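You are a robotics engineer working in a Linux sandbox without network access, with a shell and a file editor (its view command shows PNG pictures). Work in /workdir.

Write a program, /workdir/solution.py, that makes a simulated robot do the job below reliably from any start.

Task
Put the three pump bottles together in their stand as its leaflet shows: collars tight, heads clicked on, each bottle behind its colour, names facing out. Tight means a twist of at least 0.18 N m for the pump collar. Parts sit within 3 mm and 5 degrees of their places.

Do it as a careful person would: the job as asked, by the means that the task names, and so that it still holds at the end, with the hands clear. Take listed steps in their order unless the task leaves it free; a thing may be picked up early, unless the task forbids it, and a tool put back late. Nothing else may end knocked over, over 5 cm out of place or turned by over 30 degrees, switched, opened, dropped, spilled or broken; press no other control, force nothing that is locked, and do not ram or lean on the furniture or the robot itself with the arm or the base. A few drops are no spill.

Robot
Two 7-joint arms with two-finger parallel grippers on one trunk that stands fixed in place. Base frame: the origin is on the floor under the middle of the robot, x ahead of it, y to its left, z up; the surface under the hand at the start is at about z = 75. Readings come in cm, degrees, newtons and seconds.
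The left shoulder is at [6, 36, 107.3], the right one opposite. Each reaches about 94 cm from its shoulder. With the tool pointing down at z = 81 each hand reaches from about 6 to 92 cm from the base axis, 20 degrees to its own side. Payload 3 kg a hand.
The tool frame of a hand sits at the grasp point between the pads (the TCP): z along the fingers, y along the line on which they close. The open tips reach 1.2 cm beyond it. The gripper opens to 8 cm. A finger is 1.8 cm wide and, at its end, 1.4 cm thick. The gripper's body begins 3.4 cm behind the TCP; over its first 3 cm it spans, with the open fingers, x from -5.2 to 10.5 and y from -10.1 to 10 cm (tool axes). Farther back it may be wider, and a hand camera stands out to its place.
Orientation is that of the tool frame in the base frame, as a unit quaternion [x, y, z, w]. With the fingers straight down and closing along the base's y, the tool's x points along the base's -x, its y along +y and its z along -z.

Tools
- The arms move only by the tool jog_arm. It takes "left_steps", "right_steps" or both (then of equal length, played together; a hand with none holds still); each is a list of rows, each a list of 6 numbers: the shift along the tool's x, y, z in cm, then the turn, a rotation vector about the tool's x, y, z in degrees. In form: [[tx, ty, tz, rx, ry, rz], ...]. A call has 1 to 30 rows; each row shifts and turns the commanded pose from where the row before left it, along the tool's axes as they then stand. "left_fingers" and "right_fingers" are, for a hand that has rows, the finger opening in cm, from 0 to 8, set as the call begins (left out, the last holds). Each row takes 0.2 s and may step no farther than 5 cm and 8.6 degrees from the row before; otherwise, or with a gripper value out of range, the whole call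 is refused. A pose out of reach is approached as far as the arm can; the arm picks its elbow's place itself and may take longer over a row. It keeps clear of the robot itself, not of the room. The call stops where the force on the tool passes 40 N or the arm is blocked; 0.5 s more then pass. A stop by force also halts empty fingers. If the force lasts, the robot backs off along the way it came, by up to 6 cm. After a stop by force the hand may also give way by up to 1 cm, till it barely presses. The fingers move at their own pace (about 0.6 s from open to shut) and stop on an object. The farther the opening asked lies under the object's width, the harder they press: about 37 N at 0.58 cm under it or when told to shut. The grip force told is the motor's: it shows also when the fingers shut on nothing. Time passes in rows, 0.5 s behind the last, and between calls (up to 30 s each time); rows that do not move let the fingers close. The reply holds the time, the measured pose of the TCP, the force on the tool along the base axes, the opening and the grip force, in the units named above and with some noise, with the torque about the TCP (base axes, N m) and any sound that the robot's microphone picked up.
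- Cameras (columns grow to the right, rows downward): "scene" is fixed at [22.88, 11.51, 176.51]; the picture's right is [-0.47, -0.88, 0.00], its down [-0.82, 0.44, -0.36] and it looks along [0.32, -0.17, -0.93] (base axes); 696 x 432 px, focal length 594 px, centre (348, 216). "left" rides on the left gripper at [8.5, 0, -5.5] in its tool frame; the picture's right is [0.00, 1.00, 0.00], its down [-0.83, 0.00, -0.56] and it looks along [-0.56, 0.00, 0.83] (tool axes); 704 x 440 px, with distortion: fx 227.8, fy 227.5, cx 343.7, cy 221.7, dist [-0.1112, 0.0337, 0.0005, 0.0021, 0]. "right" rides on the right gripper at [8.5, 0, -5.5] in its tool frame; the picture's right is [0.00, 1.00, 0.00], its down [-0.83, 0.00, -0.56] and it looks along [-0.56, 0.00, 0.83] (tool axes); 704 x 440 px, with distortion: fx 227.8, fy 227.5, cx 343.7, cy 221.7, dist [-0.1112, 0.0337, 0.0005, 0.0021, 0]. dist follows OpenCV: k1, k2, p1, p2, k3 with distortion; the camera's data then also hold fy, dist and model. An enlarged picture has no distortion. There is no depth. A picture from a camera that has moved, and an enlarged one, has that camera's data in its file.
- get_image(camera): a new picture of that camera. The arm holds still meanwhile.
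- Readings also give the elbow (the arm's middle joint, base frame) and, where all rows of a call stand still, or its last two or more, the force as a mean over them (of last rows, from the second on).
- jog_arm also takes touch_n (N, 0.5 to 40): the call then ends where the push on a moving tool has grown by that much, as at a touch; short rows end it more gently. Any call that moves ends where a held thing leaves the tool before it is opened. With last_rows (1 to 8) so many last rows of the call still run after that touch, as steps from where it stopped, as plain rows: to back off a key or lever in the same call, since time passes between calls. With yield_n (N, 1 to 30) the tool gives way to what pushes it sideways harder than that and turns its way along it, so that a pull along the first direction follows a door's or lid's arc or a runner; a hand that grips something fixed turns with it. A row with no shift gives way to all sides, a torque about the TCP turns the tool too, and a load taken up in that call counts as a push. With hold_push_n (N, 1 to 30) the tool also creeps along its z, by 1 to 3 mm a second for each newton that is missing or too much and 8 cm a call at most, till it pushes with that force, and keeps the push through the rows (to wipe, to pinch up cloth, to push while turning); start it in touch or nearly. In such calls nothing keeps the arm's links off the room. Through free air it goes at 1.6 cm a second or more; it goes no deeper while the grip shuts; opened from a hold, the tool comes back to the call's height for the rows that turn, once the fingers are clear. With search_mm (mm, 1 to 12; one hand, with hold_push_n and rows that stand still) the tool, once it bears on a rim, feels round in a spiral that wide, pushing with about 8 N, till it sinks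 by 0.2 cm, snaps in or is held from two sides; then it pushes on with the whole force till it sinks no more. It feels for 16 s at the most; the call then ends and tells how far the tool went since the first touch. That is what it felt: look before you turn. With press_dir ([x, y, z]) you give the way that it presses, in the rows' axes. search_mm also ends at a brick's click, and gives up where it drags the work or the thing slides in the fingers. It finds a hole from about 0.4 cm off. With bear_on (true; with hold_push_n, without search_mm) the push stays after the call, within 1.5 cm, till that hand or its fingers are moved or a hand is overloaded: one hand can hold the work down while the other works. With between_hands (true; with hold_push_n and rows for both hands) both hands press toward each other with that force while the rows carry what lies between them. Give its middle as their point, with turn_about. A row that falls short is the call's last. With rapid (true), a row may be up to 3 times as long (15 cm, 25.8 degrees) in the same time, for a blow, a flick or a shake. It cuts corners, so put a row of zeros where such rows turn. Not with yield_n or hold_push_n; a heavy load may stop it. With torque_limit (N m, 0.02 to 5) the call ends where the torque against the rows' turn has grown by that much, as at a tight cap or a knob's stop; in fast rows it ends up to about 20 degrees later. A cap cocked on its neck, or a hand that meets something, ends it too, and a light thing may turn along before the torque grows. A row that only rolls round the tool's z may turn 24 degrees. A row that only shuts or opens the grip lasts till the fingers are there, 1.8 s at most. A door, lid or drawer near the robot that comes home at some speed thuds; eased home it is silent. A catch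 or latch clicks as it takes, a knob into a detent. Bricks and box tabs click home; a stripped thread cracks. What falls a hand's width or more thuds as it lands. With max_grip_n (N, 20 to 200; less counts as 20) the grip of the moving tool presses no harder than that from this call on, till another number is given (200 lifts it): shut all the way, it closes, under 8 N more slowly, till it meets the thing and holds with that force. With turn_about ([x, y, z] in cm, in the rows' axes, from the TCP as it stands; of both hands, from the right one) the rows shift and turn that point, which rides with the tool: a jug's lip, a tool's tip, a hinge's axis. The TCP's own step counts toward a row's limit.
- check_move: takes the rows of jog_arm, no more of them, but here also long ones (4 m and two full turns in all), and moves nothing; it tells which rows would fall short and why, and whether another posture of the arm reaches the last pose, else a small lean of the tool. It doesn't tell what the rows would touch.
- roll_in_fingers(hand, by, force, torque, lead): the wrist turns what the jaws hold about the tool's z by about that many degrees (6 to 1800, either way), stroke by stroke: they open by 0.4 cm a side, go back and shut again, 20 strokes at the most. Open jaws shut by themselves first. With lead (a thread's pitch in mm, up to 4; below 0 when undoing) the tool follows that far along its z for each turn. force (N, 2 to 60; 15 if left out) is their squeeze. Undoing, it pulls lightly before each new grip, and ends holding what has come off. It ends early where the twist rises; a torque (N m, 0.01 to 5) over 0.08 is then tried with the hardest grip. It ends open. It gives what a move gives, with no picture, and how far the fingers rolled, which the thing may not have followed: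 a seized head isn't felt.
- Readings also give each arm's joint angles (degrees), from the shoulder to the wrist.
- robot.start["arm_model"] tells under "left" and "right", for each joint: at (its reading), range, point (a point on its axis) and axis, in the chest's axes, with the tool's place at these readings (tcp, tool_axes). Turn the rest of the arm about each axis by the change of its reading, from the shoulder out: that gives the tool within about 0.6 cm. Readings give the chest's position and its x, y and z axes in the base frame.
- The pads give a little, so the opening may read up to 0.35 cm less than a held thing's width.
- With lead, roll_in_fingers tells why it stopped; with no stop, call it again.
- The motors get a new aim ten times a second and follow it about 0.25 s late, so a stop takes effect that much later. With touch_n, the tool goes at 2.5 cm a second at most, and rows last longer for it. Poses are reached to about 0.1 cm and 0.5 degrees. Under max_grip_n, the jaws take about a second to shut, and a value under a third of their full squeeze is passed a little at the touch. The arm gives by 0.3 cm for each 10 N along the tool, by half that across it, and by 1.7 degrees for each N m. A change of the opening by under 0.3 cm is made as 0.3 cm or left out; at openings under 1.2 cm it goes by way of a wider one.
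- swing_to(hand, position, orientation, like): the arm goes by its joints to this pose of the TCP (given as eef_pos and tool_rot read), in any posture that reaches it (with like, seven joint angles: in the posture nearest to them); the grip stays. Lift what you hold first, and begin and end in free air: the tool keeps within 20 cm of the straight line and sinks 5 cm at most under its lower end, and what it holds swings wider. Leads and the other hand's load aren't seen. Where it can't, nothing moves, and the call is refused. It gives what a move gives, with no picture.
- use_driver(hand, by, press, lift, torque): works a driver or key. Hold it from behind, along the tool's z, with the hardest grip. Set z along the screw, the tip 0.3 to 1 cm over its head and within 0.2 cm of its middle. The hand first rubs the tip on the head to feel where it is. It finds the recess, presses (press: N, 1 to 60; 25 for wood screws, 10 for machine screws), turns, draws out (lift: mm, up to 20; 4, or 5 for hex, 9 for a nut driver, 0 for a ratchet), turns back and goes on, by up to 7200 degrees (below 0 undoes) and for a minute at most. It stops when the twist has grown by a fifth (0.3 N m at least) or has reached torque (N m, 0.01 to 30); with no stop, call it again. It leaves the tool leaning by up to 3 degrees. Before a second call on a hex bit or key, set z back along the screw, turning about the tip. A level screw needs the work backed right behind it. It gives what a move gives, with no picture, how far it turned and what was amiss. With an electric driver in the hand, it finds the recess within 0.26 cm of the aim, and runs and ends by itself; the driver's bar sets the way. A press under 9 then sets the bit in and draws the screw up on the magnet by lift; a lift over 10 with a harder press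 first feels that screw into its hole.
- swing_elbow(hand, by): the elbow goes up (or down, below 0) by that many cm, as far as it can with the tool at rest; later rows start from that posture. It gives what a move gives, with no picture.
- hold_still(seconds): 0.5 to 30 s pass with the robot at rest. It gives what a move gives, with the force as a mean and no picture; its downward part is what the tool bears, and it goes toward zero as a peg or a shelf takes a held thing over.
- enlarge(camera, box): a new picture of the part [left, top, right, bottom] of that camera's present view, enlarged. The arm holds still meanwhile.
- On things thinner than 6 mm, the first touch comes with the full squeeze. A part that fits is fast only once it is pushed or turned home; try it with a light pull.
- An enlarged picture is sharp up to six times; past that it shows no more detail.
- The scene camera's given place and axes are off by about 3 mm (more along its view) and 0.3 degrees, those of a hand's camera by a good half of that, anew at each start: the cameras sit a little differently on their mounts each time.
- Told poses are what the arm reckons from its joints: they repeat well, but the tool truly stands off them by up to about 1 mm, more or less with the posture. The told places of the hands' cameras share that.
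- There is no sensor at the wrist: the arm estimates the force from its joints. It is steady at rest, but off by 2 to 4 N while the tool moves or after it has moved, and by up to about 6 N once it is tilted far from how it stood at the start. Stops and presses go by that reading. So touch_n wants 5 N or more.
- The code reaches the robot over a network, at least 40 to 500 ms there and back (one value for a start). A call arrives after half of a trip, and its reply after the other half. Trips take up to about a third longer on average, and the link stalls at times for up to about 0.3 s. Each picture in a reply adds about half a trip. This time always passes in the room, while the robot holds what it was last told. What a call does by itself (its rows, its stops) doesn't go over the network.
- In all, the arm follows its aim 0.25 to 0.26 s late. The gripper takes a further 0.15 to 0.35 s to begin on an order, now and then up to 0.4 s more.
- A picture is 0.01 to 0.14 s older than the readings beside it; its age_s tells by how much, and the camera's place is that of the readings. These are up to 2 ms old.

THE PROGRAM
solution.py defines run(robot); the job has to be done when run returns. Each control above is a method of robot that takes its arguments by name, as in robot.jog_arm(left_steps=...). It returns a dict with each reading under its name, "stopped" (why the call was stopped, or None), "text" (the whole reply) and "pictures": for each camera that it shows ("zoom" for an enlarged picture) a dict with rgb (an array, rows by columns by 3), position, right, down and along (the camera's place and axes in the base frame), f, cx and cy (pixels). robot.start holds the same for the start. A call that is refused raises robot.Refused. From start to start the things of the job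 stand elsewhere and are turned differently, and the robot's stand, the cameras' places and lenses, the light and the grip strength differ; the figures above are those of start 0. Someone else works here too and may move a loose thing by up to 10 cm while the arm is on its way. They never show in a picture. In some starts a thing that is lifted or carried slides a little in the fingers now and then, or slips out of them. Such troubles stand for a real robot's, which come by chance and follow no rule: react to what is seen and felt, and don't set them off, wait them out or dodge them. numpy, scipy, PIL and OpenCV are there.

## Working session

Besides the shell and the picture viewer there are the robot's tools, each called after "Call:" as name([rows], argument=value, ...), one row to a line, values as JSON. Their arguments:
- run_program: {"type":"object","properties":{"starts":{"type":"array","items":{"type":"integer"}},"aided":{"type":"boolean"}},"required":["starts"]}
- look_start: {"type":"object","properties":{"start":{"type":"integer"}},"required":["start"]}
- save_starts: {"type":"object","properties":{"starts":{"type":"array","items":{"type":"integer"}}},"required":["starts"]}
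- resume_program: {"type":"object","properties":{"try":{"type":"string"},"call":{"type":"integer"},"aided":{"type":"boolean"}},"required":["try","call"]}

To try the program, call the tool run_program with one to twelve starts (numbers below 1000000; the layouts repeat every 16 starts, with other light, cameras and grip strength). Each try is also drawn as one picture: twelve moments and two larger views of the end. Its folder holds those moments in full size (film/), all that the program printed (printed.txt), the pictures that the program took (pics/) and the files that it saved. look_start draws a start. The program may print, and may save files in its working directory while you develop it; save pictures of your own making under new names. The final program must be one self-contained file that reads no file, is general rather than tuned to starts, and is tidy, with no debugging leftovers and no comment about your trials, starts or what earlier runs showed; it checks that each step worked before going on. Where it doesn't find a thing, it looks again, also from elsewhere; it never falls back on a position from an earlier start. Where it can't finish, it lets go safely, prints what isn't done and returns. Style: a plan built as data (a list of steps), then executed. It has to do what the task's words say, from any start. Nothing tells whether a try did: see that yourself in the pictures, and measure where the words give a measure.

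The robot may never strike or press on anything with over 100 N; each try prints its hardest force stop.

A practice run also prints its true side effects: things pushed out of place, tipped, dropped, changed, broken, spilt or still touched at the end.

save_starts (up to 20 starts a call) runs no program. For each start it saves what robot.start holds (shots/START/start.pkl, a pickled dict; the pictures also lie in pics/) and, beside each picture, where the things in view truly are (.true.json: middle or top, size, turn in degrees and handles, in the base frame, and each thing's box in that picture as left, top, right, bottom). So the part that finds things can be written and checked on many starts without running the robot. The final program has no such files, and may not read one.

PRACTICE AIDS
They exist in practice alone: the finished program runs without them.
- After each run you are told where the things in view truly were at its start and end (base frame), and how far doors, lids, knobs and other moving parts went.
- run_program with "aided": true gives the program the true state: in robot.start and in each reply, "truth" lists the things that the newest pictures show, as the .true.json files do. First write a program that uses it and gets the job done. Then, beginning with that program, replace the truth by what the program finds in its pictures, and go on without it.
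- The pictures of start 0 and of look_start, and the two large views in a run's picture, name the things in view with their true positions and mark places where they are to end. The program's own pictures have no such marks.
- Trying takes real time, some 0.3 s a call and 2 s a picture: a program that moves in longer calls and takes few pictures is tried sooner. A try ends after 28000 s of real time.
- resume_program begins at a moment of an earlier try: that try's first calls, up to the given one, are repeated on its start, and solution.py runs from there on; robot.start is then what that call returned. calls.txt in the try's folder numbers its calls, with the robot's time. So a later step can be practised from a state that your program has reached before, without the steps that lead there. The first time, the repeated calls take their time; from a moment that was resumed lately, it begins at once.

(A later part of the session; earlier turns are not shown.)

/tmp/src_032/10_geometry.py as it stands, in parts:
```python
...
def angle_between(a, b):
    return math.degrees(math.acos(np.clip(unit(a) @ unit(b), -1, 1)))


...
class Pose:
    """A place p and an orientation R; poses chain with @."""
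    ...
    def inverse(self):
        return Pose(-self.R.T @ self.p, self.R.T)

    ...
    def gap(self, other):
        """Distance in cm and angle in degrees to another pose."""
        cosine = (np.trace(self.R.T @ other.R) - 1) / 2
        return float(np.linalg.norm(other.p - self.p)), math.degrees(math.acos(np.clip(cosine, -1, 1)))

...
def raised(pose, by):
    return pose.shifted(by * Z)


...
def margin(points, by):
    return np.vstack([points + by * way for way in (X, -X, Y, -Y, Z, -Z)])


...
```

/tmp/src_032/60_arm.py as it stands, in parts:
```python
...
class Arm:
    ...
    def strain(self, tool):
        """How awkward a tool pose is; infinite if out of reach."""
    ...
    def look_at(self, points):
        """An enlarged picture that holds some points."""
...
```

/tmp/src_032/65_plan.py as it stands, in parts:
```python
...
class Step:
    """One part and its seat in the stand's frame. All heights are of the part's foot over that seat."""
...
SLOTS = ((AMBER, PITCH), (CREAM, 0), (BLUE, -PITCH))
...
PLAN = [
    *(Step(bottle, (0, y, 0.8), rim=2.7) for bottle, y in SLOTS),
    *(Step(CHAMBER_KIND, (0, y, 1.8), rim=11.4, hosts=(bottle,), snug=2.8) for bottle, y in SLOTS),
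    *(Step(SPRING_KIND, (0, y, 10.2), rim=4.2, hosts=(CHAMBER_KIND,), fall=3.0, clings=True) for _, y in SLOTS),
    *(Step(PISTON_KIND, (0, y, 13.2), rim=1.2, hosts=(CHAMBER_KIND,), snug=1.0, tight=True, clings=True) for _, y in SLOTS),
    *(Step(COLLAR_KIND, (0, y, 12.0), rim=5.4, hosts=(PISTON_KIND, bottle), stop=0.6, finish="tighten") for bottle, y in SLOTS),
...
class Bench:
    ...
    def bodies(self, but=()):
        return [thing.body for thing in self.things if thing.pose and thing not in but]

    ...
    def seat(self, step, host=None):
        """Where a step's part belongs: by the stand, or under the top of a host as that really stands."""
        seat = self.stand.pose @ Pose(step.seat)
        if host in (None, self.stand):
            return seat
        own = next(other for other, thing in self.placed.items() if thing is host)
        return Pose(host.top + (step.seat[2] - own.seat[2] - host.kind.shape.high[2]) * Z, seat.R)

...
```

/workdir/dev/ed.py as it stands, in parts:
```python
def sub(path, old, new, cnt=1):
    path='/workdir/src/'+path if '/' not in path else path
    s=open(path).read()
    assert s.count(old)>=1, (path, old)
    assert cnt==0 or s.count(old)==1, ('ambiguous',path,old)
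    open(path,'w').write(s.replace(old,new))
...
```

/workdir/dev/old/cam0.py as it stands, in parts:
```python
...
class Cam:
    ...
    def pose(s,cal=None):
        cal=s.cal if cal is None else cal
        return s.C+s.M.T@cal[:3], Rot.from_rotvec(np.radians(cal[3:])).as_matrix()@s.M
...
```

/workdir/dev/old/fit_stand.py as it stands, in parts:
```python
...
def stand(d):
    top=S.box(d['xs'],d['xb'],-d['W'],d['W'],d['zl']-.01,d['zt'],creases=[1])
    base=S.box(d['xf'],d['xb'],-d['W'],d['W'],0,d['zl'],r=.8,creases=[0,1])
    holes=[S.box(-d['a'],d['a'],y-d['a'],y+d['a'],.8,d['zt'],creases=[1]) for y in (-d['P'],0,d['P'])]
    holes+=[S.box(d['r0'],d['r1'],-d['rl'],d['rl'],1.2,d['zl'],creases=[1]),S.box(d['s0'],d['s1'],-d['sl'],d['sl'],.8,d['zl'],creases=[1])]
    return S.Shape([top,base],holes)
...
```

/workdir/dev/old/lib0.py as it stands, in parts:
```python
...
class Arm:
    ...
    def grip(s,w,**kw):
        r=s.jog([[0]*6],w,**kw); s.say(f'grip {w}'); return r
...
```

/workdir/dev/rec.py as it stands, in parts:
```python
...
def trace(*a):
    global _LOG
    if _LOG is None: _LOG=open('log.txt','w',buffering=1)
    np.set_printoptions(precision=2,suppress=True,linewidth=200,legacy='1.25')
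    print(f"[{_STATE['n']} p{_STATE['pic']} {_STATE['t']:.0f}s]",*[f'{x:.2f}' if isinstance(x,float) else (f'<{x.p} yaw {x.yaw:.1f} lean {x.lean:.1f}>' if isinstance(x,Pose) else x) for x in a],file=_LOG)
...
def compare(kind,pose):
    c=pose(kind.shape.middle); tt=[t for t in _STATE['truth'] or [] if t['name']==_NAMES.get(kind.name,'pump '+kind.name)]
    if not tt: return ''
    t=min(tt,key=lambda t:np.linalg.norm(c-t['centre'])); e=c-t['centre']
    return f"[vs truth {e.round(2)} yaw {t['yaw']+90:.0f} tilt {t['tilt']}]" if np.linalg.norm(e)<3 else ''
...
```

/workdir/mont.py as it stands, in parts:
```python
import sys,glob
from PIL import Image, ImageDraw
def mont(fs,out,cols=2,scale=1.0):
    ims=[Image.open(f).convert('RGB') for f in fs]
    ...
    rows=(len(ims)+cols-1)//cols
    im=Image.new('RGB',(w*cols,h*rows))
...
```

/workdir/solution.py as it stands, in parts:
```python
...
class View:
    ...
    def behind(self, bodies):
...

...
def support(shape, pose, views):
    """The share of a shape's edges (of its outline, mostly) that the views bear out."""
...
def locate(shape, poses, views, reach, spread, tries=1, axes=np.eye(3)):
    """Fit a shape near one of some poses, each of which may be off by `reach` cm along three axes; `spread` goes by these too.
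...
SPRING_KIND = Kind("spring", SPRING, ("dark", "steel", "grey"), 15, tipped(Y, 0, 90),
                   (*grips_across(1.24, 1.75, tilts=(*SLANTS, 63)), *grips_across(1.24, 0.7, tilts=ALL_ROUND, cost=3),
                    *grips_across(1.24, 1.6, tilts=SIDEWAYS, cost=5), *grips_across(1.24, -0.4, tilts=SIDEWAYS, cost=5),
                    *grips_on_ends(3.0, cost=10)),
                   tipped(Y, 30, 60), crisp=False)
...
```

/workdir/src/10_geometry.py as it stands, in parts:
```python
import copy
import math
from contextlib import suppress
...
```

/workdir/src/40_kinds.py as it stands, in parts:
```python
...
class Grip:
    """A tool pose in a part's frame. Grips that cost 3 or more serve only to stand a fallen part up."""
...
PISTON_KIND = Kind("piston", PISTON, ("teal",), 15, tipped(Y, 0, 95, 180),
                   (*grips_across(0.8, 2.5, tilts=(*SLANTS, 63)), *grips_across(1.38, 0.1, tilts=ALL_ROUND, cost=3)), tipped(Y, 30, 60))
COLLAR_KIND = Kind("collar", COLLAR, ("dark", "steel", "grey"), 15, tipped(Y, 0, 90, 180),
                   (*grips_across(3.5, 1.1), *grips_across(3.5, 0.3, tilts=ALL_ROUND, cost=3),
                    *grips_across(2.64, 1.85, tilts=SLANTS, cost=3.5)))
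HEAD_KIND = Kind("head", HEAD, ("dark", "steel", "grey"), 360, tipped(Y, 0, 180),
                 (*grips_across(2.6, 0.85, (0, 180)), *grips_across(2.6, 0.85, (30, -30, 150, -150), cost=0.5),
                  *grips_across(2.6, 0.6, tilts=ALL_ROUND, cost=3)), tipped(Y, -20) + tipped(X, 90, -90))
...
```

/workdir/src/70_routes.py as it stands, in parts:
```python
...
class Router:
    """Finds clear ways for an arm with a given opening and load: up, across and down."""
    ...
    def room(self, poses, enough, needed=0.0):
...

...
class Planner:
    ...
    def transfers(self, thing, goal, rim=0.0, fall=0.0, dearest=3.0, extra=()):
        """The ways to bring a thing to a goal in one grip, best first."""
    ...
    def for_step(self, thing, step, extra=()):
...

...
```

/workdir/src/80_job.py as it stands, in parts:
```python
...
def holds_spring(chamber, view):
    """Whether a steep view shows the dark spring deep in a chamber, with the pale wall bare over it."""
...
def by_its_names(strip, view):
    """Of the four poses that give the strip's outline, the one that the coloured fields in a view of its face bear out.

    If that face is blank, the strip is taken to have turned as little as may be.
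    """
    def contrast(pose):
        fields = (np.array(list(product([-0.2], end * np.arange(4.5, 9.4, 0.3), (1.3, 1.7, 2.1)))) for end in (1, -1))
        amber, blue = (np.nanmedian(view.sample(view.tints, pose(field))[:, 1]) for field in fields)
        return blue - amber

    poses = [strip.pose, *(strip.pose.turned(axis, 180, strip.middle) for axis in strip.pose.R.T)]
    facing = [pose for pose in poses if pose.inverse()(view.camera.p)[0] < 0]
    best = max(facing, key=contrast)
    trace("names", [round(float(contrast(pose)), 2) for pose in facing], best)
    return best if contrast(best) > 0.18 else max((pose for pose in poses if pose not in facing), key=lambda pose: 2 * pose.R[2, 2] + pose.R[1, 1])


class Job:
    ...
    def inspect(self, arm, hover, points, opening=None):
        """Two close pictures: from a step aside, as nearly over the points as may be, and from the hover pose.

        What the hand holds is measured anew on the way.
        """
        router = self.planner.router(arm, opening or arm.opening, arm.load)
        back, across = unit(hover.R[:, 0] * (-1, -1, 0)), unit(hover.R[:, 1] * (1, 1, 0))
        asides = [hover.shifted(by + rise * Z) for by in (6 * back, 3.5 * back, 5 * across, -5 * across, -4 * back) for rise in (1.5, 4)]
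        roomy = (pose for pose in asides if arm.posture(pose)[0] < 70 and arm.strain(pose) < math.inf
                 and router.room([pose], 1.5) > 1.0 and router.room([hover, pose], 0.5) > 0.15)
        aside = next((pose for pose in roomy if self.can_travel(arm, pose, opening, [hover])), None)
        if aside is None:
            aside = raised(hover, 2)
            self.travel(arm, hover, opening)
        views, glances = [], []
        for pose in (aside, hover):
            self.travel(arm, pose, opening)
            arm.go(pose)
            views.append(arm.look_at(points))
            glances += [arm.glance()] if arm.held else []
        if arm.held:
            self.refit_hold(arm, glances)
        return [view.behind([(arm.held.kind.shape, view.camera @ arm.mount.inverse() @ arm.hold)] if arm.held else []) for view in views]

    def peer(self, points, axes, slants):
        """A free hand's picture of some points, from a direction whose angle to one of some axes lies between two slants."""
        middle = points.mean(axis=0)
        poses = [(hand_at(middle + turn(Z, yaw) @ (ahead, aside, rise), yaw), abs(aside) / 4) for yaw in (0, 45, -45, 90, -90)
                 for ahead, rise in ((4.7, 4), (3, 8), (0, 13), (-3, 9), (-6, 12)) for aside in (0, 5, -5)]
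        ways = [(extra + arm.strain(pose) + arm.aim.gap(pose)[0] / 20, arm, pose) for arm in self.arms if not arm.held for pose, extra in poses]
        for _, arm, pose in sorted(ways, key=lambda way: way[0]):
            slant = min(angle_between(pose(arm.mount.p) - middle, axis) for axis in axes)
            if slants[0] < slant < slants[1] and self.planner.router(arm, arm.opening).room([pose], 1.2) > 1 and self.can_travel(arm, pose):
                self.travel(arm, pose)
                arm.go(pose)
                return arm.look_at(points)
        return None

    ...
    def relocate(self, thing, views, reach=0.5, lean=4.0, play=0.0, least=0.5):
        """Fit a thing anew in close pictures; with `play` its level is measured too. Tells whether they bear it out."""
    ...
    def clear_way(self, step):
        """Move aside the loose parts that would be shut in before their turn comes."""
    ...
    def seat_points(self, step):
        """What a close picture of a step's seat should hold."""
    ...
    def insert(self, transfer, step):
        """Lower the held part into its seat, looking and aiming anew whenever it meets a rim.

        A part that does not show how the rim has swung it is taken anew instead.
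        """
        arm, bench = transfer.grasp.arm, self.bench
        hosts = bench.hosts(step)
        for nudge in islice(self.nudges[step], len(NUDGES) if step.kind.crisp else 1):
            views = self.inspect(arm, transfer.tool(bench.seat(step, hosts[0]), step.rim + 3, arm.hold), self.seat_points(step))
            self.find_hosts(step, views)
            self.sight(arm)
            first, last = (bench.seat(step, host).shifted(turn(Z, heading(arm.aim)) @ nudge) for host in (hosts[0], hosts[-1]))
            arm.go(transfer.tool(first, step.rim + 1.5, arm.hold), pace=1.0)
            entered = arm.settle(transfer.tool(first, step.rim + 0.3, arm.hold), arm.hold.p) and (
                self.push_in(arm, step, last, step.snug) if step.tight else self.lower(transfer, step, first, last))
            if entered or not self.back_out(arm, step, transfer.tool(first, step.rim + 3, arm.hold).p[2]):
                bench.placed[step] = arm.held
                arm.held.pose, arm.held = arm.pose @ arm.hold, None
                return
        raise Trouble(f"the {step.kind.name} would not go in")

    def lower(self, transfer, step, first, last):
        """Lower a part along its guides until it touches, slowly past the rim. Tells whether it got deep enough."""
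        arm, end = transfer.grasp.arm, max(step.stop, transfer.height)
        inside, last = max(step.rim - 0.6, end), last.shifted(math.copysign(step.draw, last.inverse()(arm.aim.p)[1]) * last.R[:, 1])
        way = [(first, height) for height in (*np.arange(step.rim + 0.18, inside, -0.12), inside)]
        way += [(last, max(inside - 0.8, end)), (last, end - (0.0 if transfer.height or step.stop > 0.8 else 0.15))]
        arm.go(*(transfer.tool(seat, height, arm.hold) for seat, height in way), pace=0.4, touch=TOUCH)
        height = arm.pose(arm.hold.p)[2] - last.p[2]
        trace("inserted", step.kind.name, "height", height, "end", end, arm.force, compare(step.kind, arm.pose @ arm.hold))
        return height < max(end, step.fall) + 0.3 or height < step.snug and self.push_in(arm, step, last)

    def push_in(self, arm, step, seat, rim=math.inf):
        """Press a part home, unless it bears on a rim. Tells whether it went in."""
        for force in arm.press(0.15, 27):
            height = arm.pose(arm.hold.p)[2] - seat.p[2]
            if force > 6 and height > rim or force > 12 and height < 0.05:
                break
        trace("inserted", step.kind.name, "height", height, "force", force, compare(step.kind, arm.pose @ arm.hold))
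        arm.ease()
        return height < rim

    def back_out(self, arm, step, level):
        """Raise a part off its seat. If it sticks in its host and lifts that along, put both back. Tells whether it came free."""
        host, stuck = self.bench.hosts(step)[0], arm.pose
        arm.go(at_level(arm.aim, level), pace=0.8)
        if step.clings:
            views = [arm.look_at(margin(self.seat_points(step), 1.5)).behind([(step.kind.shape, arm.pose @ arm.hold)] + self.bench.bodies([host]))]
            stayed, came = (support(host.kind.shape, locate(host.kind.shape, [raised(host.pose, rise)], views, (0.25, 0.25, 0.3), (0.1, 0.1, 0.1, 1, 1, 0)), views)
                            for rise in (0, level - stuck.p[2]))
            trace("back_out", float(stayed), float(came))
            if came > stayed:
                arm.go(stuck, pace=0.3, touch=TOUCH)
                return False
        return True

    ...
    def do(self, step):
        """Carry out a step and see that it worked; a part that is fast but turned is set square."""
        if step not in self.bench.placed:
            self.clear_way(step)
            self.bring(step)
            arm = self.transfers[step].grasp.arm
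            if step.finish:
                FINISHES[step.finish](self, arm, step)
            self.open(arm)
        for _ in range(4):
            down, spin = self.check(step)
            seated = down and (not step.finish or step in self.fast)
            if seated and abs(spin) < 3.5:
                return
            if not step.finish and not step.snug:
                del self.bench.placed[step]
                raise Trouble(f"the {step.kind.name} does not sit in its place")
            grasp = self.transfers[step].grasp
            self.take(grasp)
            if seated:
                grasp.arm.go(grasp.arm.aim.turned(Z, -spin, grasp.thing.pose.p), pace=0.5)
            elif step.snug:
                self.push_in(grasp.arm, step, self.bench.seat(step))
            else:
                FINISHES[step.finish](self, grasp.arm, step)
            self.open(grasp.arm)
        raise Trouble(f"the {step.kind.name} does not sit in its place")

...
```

```bash
cd /workdir && sed -n 262,340p src/80_job.py
```

```text
    def close_on(self, grasp, tool):
        """Feel the last bit of the way to a tool pose, and close the fingers there."""
        arm, thing = grasp.arm, grasp.thing
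        met = all(arm.go(tool, pace=0.5, touch=TOUCH + more) and arm.pose.p[2] > tool.p[2] + 0.25 for more in (0, 1))
        if met or not arm.settle(tool):
            raise Trouble(f"the fingers met something at the {thing.kind.name}")
        if grasp.grip.flush:
            arm.go(raised(tool, -0.6), pace=0.08, touch=TOUCH)
        arm.set_fingers(0.0)
        arm.hold = grasp.hold
        trace("gripped", thing.kind.name, arm.opening, arm.force)
        if not grasp.grip.fits(arm.opening):
            self.miss(thing, f"the fingers did not get the {thing.kind.name}")

    def miss(self, thing, why):
        if thing.pose and thing in self.bench.loose():
            self.bench.lose(thing)
        raise Trouble(why)

    def lift(self, grasp):
        arm, thing = grasp.arm, grasp.thing
        lifted = self.planner.lifted(arm, arm.aim, (thing.kind.shape, grasp.hold), [thing])
        self.way_back = Transfer(grasp, thing.pose, Pose(), rim=lifted.p[2] - arm.aim.p[2] - 2.5)
        arm.held, thing.pose = thing, None
        arm.go(lifted, pace=1.0)

    def open(self, arm):
        """Open the fingers a little; what they held is taken to stay where it is."""
        if arm.held:
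            arm.held.pose, arm.held = arm.pose @ arm.hold, None
        arm.set_fingers(min(arm.opening + 1.1, 8.0))

    def set_down(self, transfer):
        """Lower the held thing onto a transfer's goal and let it go."""
        arm, thing, spot = transfer.grasp.arm, transfer.grasp.thing, transfer.goal
        self.travel(arm, transfer.tool(spot, transfer.rim + 3, arm.hold))
        with suppress(Trouble):
            self.refit_hold(arm, [arm.glance()])
        arm.settle(transfer.tool(spot, transfer.rim + transfer.height + 1, arm.hold), arm.hold.p)
        arm.go(transfer.tool(spot, transfer.height - 0.15, arm.hold), pace=0.3, touch=TOUCH)
        self.open(arm)
        thing.pose = tidied(thing.kind, at_level(thing.pose, spot.p[2]))
        arm.go(over(arm.aim, thing.points), pace=0.8)

    def stage(self, thing, step, extra=()):
        """Set a thing down where it is better placed for its step. Tells whether there was a way to."""
        transfer = self.choose(self.planner.stagings(thing, step, extra))
        if transfer:
            trace("stage", thing.kind.name, thing.pose, "to", transfer.goal, transfer.grasp.arm.side, transfer.grasp.grip.cost)
            self.take(transfer.grasp)
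            self.lift(transfer.grasp)
            self.set_down(transfer)
        return bool(transfer)

    def hand_over(self, offer):
        """Pick a fallen part up with one hand, and take it from there with the other."""
        giver, thing, grasp = offer.grasp.arm, offer.grasp.thing, offer.onward.grasp
        trace("offer", thing.kind.name, thing.pose, giver.side, "at", offer.goal, offer.grasp.grip.tool.p, grasp.grip.tool.p)
        self.take(offer.grasp)
        self.lift(offer.grasp)
        self.travel(giver, offer.tool(offer.goal, 0))
        self.refit_hold(giver, [giver.glance()])
        tool = giver.pose @ giver.hold @ grasp.hold.inverse()
        self.travel(grasp.arm, tool.shifted(3 * offer.goal.R[:, 2]), grasp.opening)
        self.close_on(grasp, tool)
        self.open(giver)
        self.way_back, grasp.arm.held, thing.pose = offer.onward, thing, None
        giver.go(giver.aim @ Pose((0, 0, -6)), pace=1.0)

    def uncover(self, thing, step):
        """Move aside a loose part that keeps the hands from a thing. Tells whether one was moved."""
        blockers, room = self.planner.blockers(thing, step)
        trace("blockers", thing.kind.name, [other.kind.name for other in blockers])
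        return any(self.stage(other, self.bench.last_step(other), room) for other in blockers)

    def clear_way(self, step):
        """Move aside the loose parts that would be shut in before their turn comes."""
        bench = self.bench
        for thing in bench.loose():
```

```bash
cd /workdir && p(){ sed -n "$2p" src/$1; echo ---; }; p 40_kinds.py 58,62; p 50_search.py 96,99; p 50_search.py 126,128; p 50_search.py 149,151; p 50_search.py 156,158; p 60_arm.py 25,27; p 65_plan.py 1,45; p 70_routes.py 136,138; p 70_routes.py 224,226; cat dev/ed.py
```

```text
def grips_on_edges(height, away, flush=False):
    """Grips on the top and bottom of a long part that lies on its side, with the TCP so far away from its middle."""
    return [Grip(Pose((side * away, y, height / 2), np.column_stack([-spin * side * Y, spin * Z, -side * X])), height, 6 + abs(y) / 4, flush)
            for side, spin, y in product((1, -1), (1, -1), (0, 3.5, -3.5))]

---
            middle = (len(layers[0][1]) - 1) / 2
            yaws = np.arange(0, kind.period if R[2, 2] > 0.99 else 360, 5 if kind.long else 15)
            scores = np.array([sum(cv2.filter2D(full, -1, cv2.warpAffine(pattern, cv2.getRotationMatrix2D((middle, middle), float(yaw), 1), pattern.shape))
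                                   for full, pattern in layers) / 3 for yaw in yaws])
---
    def polish(self, kind, pose, maps, stand, known, reach):
        """Fit a thing near a pose, as (rating, pose). It has to have room there, a prop if it leans, and to be clearer if it is not upright."""
        views, upright = self.best_views(kind.shape, pose, known), pose.lean < 5
---
            rating, pose = guess
            return rating * 0.5 ** sum(np.linalg.norm(pose.p - other.p) < 0.8 and angle_between(pose.R[:, 2], other.R[:, 2]) < 15 for other in refuted)

---
            for rating, pose in sorted(rated, key=worth, reverse=True):
                if all(np.linalg.norm((pose(kind.shape.middle) - other(kind.shape.middle))[:2]) > min(kind.shape.radius, 2) for _, other in found):
                    found.append((rating, pose))
---
        self.pose = Pose(reply[f"{self.side}_eef_pos"], Rotation.from_quat(reply[f"{self.side}_tool_rot"]).as_matrix())
        self.force, self.torque, self.joints = (np.array(reply[f"{self.side}_{name}"]) for name in ("wrist_force", "torque", "joint angles"))
        self.opening, self.text = reply[f"{self.side}_grip_width"], reply["text"]
---


# ---------------------------------------------------------------- the plan

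@dataclass(frozen=True, eq=False)
class Step:
    """One part and its seat in the stand's frame. All heights are of the part's foot over that seat."""
    kind: Kind
    seat: tuple
    rim: float              # where it meets what it goes into
    hosts: tuple = ()       # what guides it, in turn; the stand if nothing else
    stop: float = 0.0       # where plain lowering ends
    fall: float = 0.0       # from where it may drop home, if the fingers can't follow
    snug: float = 0.0       # from where it is surely inside, and is pressed on if it sticks
    draw: float = 0.0       # how far it is drawn toward the hand once that end is in, to get its far end off the rim
    proud: float = 0.28     # how high it may seem to sit and yet be down
    tight: bool = False     # whether it has to be pressed right from the rim
    clings: bool = False    # whether it can stick in its host and lift that along
    finish: str = None      # what makes it fast

    def __str__(self):
        slot = {PITCH: " (left)", 0: " (middle)", -PITCH: " (right)"}[self.seat[1]] if self.hosts else ""
        return f"{self.finish or 'put in'} the {self.kind.name}{slot}"


SLOTS = ((AMBER, PITCH), (CREAM, 0), (BLUE, -PITCH))

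# In the order of the leaflet.
PLAN = [
    *(Step(bottle, (0, y, 0.8), rim=2.7) for bottle, y in SLOTS),
    *(Step(CHAMBER_KIND, (0, y, 1.8), rim=11.4, hosts=(bottle,), snug=2.8) for bottle, y in SLOTS),
    *(Step(SPRING_KIND, (0, y, 10.2), rim=4.2, hosts=(CHAMBER_KIND,), fall=3.0, clings=True) for _, y in SLOTS),
    *(Step(PISTON_KIND, (0, y, 13.2), rim=1.2, hosts=(CHAMBER_KIND,), snug=1.0, tight=True, clings=True) for _, y in SLOTS),
    *(Step(COLLAR_KIND, (0, y, 12.0), rim=5.4, hosts=(PISTON_KIND, bottle), stop=0.6, finish="tighten") for bottle, y in SLOTS),
    *(Step(HEAD_KIND, (0, y, 16.35), rim=1.05, hosts=(PISTON_KIND, COLLAR_KIND), stop=1.0, proud=0.38, finish="click on") for _, y in SLOTS),
    Step(TRAY_KIND, (-5.28, 0, 1.6), rim=0.75, draw=0.3),
    Step(STRIP_KIND, (-7.76, 0, 1.6), rim=0.75, draw=0.3),
]


# ---------------------------------------------------------------- what is known of the table

@dataclass(eq=False)
class Thing:
    kind: Kind
---
                way = [grasp.tool, grasp.hover]
                if Router(arm, obstacles, grasp.opening).room(way, 0.3, 0.08) >= 0.08 and Router(arm, others, grip.width).room(way[:1], 0.3) > 0:
                    grasp.cost = cost + 1.6 - slack + 3 * (1 - Router(arm, others, grasp.opening).room(way, 1.0))
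---
            thing.pose = spot
            onward = chain(self.for_step(thing, step, extra), *(self.transfers(thing, up, fall=0.5, dearest=math.inf) for up in upright[:2] if spot.lean > 45))
            useful = next(onward, None)
---
def sub(path, old, new, cnt=1):
    path='/workdir/src/'+path if '/' not in path else path
    s=open(path).read()
    assert s.count(old)>=1, (path, old)
    assert cnt==0 or s.count(old)==1, ('ambiguous',path,old)
    open(path,'w').write(s.replace(old,new))
def between(path, a, b, new):
    """replace from marker a up to (not including) marker b"""
    path='/workdir/src/'+path if '/' not in path else path
    s=open(path).read(); i=s.index(a); j=s.index(b,i+1) if b else len(s)
    open(path,'w').write(s[:i]+new+s[j:])
```

```bash
cd /workdir && cp -r src /tmp/src_pre_tidy && cat > /tmp/tidy.py <<'EOF'
from ed import sub
sub('10_geometry.py','import copy\n','''"""Puts three pump bottles together in their stand.

PLAN lists the steps in the order of the leaflet. Things are found by fitting models of their edges to the pictures of the hand
cameras. Job carries out one step after the other, looks whether it worked, and tries it anew if it did not.
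"""

import copy
''')
sub('40_kinds.py','''    return [Grip(Pose((side * away, y, height / 2), np.column_stack([-spin * side * Y, spin * Z, -side * X])), height, 6 + abs(y) / 4, flush)
''','''    return [Grip(Pose((side * away, y, height / 2), np.column_stack([-spin * side * Y, spin * Z, -side * X])),
                 height, 6 + abs(y) / 4, flush)
''')
sub('50_search.py','''            scores = np.array([sum(cv2.filter2D(full, -1, cv2.warpAffine(pattern, cv2.getRotationMatrix2D((middle, middle), float(yaw), 1), pattern.shape))
                                   for full, pattern in layers) / 3 for yaw in yaws])
''','''            spins = [cv2.getRotationMatrix2D((middle, middle), float(yaw), 1) for yaw in yaws]
            scores = np.array([sum(cv2.filter2D(full, -1, cv2.warpAffine(pattern, spin, pattern.shape)) for full, pattern in layers) / 3
                               for spin in spins])
''')
sub('50_search.py','''        """Fit a thing near a pose, as (rating, pose). It has to have room there, a prop if it leans, and to be clearer if it is not upright."""
''','''        """Fit a thing near a pose, as (rating, pose).

        It has to have room there, a prop if it leans, and to be clearer if it is not upright.
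        """
''')
sub('50_search.py','''            return rating * 0.5 ** sum(np.linalg.norm(pose.p - other.p) < 0.8 and angle_between(pose.R[:, 2], other.R[:, 2]) < 15 for other in refuted)
''','''            return rating * 0.5 ** sum(np.linalg.norm(pose.p - other.p) < 0.8 and angle_between(pose.R[:, 2], other.R[:, 2]) < 15
                                       for other in refuted)
''')
sub('50_search.py','''                if all(np.linalg.norm((pose(kind.shape.middle) - other(kind.shape.middle))[:2]) > min(kind.shape.radius, 2) for _, other in found):
''','''                if all(np.linalg.norm((pose(kind.shape.middle) - other(kind.shape.middle))[:2]) > min(kind.shape.radius, 2)
                       for _, other in found):
''')
sub('60_arm.py','''        self.force, self.torque, self.joints = (np.array(reply[f"{self.side}_{name}"]) for name in ("wrist_force", "torque", "joint angles"))
''','''        self.force, self.torque, self.joints = (np.array(reply[f"{self.side}_{name}"])
                                                for name in ("wrist_force", "torque", "joint angles"))
''')
sub('65_plan.py','''    *(Step(HEAD_KIND, (0, y, 16.35), rim=1.05, hosts=(PISTON_KIND, COLLAR_KIND), stop=1.0, proud=0.38, finish="click on") for _, y in SLOTS),
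''','''    *(Step(HEAD_KIND, (0, y, 16.35), rim=1.05, hosts=(PISTON_KIND, COLLAR_KIND), stop=1.0, proud=0.38, finish="click on")
      for _, y in SLOTS),
''')
sub('70_routes.py','''                if Router(arm, obstacles, grasp.opening).room(way, 0.3, 0.08) >= 0.08 and Router(arm, others, grip.width).room(way[:1], 0.3) > 0:
''','''                if (Router(arm, obstacles, grasp.opening).room(way, 0.3, 0.08) >= 0.08
                        and Router(arm, others, grip.width).room(way[:1], 0.3) > 0):
''')
sub('70_routes.py','''            onward = chain(self.for_step(thing, step, extra), *(self.transfers(thing, up, fall=0.5, dearest=math.inf) for up in upright[:2] if spot.lean > 45))
''','''            onward = chain(self.for_step(thing, step, extra),
                           *(self.transfers(thing, up, fall=0.5, dearest=math.inf) for up in upright[:2] if spot.lean > 45))
''')
sub('80_job.py','''    return best if contrast(best) > 0.18 else max((pose for pose in poses if pose not in facing), key=lambda pose: 2 * pose.R[2, 2] + pose.R[1, 1])
''','''    if contrast(best) > 0.18:
        return best
    return max((pose for pose in poses if pose not in facing), key=lambda pose: 2 * pose.R[2, 2] + pose.R[1, 1])
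''')
sub('80_job.py','''        return [view.behind([(arm.held.kind.shape, view.camera @ arm.mount.inverse() @ arm.hold)] if arm.held else []) for view in views]
''','''        return [view.behind([(arm.held.kind.shape, view.camera @ arm.mount.inverse() @ arm.hold)] if arm.held else []) for view in views]
''')
sub('80_job.py','''        ways = [(extra + arm.strain(pose) + arm.aim.gap(pose)[0] / 20, arm, pose) for arm in self.arms if not arm.held for pose, extra in poses]
''','''        ways = [(extra + arm.strain(pose) + arm.aim.gap(pose)[0] / 20, arm, pose)
                for arm in self.arms if not arm.held for pose, extra in poses]
''')
sub('80_job.py','''            views = [arm.look_at(margin(self.seat_points(step), 1.5)).behind([(step.kind.shape, arm.pose @ arm.hold)] + self.bench.bodies([host]))]
            stayed, came = (support(host.kind.shape, locate(host.kind.shape, [raised(host.pose, rise)], views, (0.25, 0.25, 0.3), (0.1, 0.1, 0.1, 1, 1, 0)), views)
                            for rise in (0, level - stuck.p[2]))
''','''            view, shape = arm.look_at(margin(self.seat_points(step), 1.5)), host.kind.shape
            views = [view.behind([(step.kind.shape, arm.pose @ arm.hold)] + self.bench.bodies([host]))]
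            fits = (locate(shape, [raised(host.pose, rise)], views, (0.25, 0.25, 0.3), (0.1, 0.1, 0.1, 1, 1, 0))
                    for rise in (0, level - stuck.p[2]))
            stayed, came = (support(shape, pose, views) for pose in fits)
''')
sub('80_job.py','def clear_way(self, step):','def clear_way(self):')
sub('80_job.py','self.clear_way(step)','self.clear_way()')
sub('80_job.py','self.push_in(arm, step, last, step.snug)','self.push_in(arm, last, step.snug)')
sub('80_job.py','self.push_in(arm, step, last)','self.push_in(arm, last)')
sub('80_job.py','def push_in(self, arm, step, seat, rim=math.inf):','def push_in(self, arm, seat, rim=math.inf):')
sub('80_job.py','''        trace("inserted", step.kind.name, "height", height, "force", force, compare(step.kind, arm.pose @ arm.hold))
''','''        trace("pushed", "height", height, "force", force)
''')
sub('80_job.py','self.push_in(grasp.arm, step, self.bench.seat(step))','self.push_in(grasp.arm, self.bench.seat(step))')
EOF
./py /tmp/tidy.py && ./build.sh final && python3 dev/lint.py; grep -n "push_in\|clear_way" solution.py; grep -n "spin\b" src/50_search.py | head; python3 -m pyflakes solution.py 2>&1 | head
```

```text
2146 solution.py
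unused def run
True False False open( ['def open(self, arm):']
longest [137, 137, 137, 137, 137, 138, 138, 139, 139, 140, 140, 150] 1
1874:    def clear_way(self):
1912:                self.push_in(arm, last, step.snug) if step.tight else self.lower(transfer, step, first, last))
1927:        return height < max(end, step.fall) + 0.3 or height < step.snug and self.push_in(arm, last)
1929:    def push_in(self, arm, seat, rim=math.inf):
2055:            self.clear_way()
2074:                self.push_in(grasp.arm, self.bench.seat(step))
99:            scores = np.array([sum(cv2.filter2D(full, -1, cv2.warpAffine(pattern, spin, pattern.shape)) for full, pattern in layers) / 3
100:                               for spin in spins])
python3.13: No module named pyflakes
```

```bash
cd /workdir && awk 'length>140 {print FNR": "$0}' solution.py; sed -n 85,106p src/50_search.py
```

```text
2042:         if not (holds_spring(host, views[-1]) if step.kind is SPRING_KIND else self.relocate(thing, views + sides, play=np.clip(step.rim, 0.7, 1.5))):
        volume = np.cumsum((outside < 0.05).sum(axis=(1, 2)))
        for k in np.searchsorted(volume, volume[-1] * np.array([0.12, 0.5, 0.88])):
            inside, border = outside[k] < 0.05, (outside[k] > 0.3) & (outside[k] < 1.0)
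            yield levels[k], np.float32(inside / inside.sum() - 0.8 * border / border.sum())

    def guesses(self, kind, maps, floor, count):
        """The likeliest poses of a kind for each way that it can lie, as (score, pose)."""
        found = []
        for R in kind.rests + kind.leans:
            rest = resting(kind.shape, R)
            layers = [(np.float32(self.fullness(maps, floor + level * Z)), pattern) for level, pattern in self.sections(kind.shape, rest)]
            middle = (len(layers[0][1]) - 1) / 2
            yaws = np.arange(0, kind.period if R[2, 2] > 0.99 else 360, 5 if kind.long else 15)
            spins = [cv2.getRotationMatrix2D((middle, middle), float(yaw), 1) for yaw in yaws]
            scores = np.array([sum(cv2.filter2D(full, -1, cv2.warpAffine(pattern, spin, pattern.shape)) for full, pattern in layers) / 3
                               for spin in spins])
            best = scores.max(axis=0)
            for _ in range(count):
                i, j = np.unravel_index(best.argmax(), best.shape)
                found.append((best[i, j], Pose(floor[i, j], self.board.R @ turn(Z, yaws[scores[:, i, j].argmax()])) @ rest))
                best[np.linalg.norm((floor - floor[i, j])[..., :2], axis=-1) < 0.5 + kind.shape.radius / 2] = -1
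        return sorted(found, key=lambda guess: -guess[0])
```

```bash
cd /workdir && cat > /tmp/tidy2.py <<'EOF'
from ed import sub
sub('80_job.py','''        if not (holds_spring(host, views[-1]) if step.kind is SPRING_KIND else self.relocate(thing, views + sides, play=np.clip(step.rim, 0.7, 1.5))):
''','''        play = np.clip(step.rim, 0.7, 1.5)
        if not (holds_spring(host, views[-1]) if step.kind is SPRING_KIND else self.relocate(thing, views + sides, play=play)):
''')
EOF
./py /tmp/tidy2.py && ./build.sh final && python3 dev/lint.py && python3 -c "import solution; print(len(solution.PLAN))" && cp solution.py /tmp/final_A.py && md5sum solution.py
```

```text
2147 solution.py
unused def run
True False False open( ['def open(self, arm):']
longest [137, 137, 137, 137, 137, 137, 138, 138, 139, 139, 140, 140] 0
20
f6225c7abf6a756c1a8e17714332d325  solution.py
```

Call:
run_program(starts=[156,157])

```text
start 156: the program ran to its end; ended at 1626 s after 1163 calls; force stops 0; side effects: none; picture: runs/037_start156/film.png
truly, at the start (base frame, cm): refill bottle middle [61.0, 13.5, 82.4], turned -90.0 degrees; pump chamber middle [61.0, -21.5, 82.5], turned -90.0 degrees; pump spring middle [32.9, 11.5, 75.6], turned 78.0 degrees; pump piston middle [41.5, 23.6, 78.3], turned -75.0 degrees; refill bottle middle [61.0, 21.9, 82.4], turned -86.0 degrees; pump chamber middle [61.0, -29.0, 82.5], turned -90.0 degrees; pump spring middle [42.5, 20.0, 77.7], turned -59.0 degrees; pump piston middle [45.9, -0.8, 78.3], turned 132.0 degrees; refill bottle middle [61.0, 30.3, 82.4], turned -93.0 degrees; pump chamber middle [61.0, -36.5, 82.5], turned -90.0 degrees; pump spring middle [65.3, -2.9, 77.7], turned 90.0 degrees; pump piston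 middle [35.1, 23.9, 78.3], turned -24.0 degrees; drip tray middle [39.3, -7.7, 77.0], turned 77.0 degrees; name strip middle [38.5, 21.0, 77.6], turned -90.0 degrees; pump collar middle [52.0, -21.5, 77.6], turned -90.0 degrees; pump head middle [45.1, -23.6, 77.2], turned 12.0 degrees
truly, at the end (base frame, cm): refill bottle middle [58.6, 3.3, 83.2], turned -90.0 degrees; pump chamber middle [58.7, 3.4, 84.3], turned -88.0 degrees; pump piston middle [58.7, -4.0, 91.5], turned -84.0 degrees; refill bottle middle [58.7, -4.0, 83.2], turned -90.0 degrees; pump chamber middle [58.7, -4.0, 84.3], turned -99.0 degrees; pump spring middle [58.8, 3.4, 87.9], turned -116.0 degrees; pump piston middle [58.7, -11.5, 91.5], turned 118.0 degrees; refill bottle middle [58.7, -11.5, 83.2], turned -90.0 degrees; pump spring middle [58.7, -11.5, 87.9], turned 91.0 degrees; pump piston middle [58.7, 3.4, 91.5], turned -23.0 degrees; drip tray middle [53.6, -4.1, 78.6], turned -90.0 degrees; name strip middle [51.0, -4.0, 79.2], turned -90.0 degrees; pump collar middle [58.6, 3.3, 89.6], turned -143.0 degrees; pump head middle [57.3, 3.4, 93.7], turned -90.0 degrees; pump collar middle [58.7, -4.0, 89.6], turned -114.0 degrees; pump head middle [57.4, -4.0, 93.6], turned -90.0 degrees
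All steps are done.

start 157: the program ran to its end; ended at 1955 s after 1166 calls; force stops 0; side effects: none; picture: runs/037_start157/film.png
truly, at the start (base frame, cm): refill bottle middle [61.0, 13.5, 82.4], turned -90.0 degrees; pump chamber middle [61.0, -21.5, 82.5], turned -90.0 degrees; pump spring middle [65.1, -3.2, 77.7], turned 73.0 degrees; pump piston middle [49.0, 20.6, 78.3], turned -130.0 degrees; refill bottle middle [61.0, 21.9, 82.4], turned -86.0 degrees; pump chamber middle [61.0, -29.0, 82.5], turned -90.0 degrees; pump spring middle [35.6, 5.5, 77.7], turned 75.0 degrees; pump piston middle [54.4, 12.3, 78.3], turned -154.0 degrees; refill bottle middle [61.0, 30.3, 82.4], turned -93.0 degrees; pump chamber middle [61.0, -36.5, 82.5], turned -90.0 degrees; pump spring middle [36.0, 20.1, 77.7], turned -66.0 degrees; pump piston middle [44.7, 35.5, 78.3], turned -123.0 degrees; drip tray middle [40.7, -6.6, 77.0], turned -118.0 degrees; name strip middle [38.5, 21.0, 77.6], turned -90.0 degrees; pump collar middle [52.0, -21.5, 77.6], turned -90.0 degrees; pump head middle [42.1, -21.5, 77.2], turned -90.0 degrees
truly, at the end (base frame, cm): refill bottle middle [58.8, 3.4, 83.2], turned -90.0 degrees; pump chamber middle [58.8, 3.4, 84.3], turned -91.0 degrees; pump spring middle [58.5, -11.3, 87.9], turned 82.0 degrees; pump piston middle [58.7, -4.0, 91.5], turned -127.0 degrees; refill bottle middle [58.7, -4.0, 83.2], turned -90.0 degrees; pump piston middle [58.6, -11.3, 91.5], turned -107.0 degrees; refill bottle middle [58.6, -11.4, 83.2], turned -90.0 degrees; pump piston middle [58.8, 3.4, 91.5], turned -124.0 degrees; drip tray middle [53.5, -3.9, 78.6], turned 90.0 degrees; name strip middle [51.0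, -3.9, 79.2], turned -90.0 degrees; pump collar middle [58.8, 3.4, 89.6], turned -113.0 degrees; pump head middle [57.5, 3.4, 93.7], turned -90.0 degrees; pump collar middle [58.7, -4.0, 89.6], turned -100.0 degrees; pump head middle [57.4, -4.0, 93.7], turned -90.0 degrees; pump collar middle [58.6, -11.4, 89.6], turned -100.0 degrees; pump head middle [57.2, -11.3, 93.6], turned -90.0 degrees
All steps are done.
```

```bash
cd /workdir && python3 mont.py v/a.png 2 0.9 runs/037_*/film/11_* && cat dev/ends.py | head -40; ls runs/037_start156 runs/037_start156/film
```

```text
"""montage of the last picture that each run took of its finished stand"""
import sys,glob,cv2,numpy as np,re
ims=[]
for d in sorted(glob.glob(f'/workdir/runs/{sys.argv[1]}_*')):
    im=cv2.imread(d+'/film.png'); h,w=im.shape[:2]; im=im[600:,:] if sys.argv[2]=='both' else im[600:,:640] if sys.argv[2]=='l' else im[600:,640:]
    im=cv2.resize(im,None,fx=0.66,fy=0.66,interpolation=cv2.INTER_AREA); cv2.putText(im,d.split('start')[1],(4,20),0,0.7,(0,255,255),2); ims.append(im)
while len(ims)%3: ims.append(ims[0]*0)
cv2.imwrite('/workdir/v/a.png',np.vstack([np.hstack(ims[i:i+3]) for i in range(0,len(ims),3)]))
runs/037_start156:
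calls.txt
film
film.png
pics
printed.txt
solution.py

runs/037_start156/film:
00_0s.png
01_75s.png
02_108s.png
03_169s.png
04_262s.png
05_399s.png
06_545s.png
07_747s.png
08_921s.png
09_1153s.png
10_1350s.png
11_1626s.png
```

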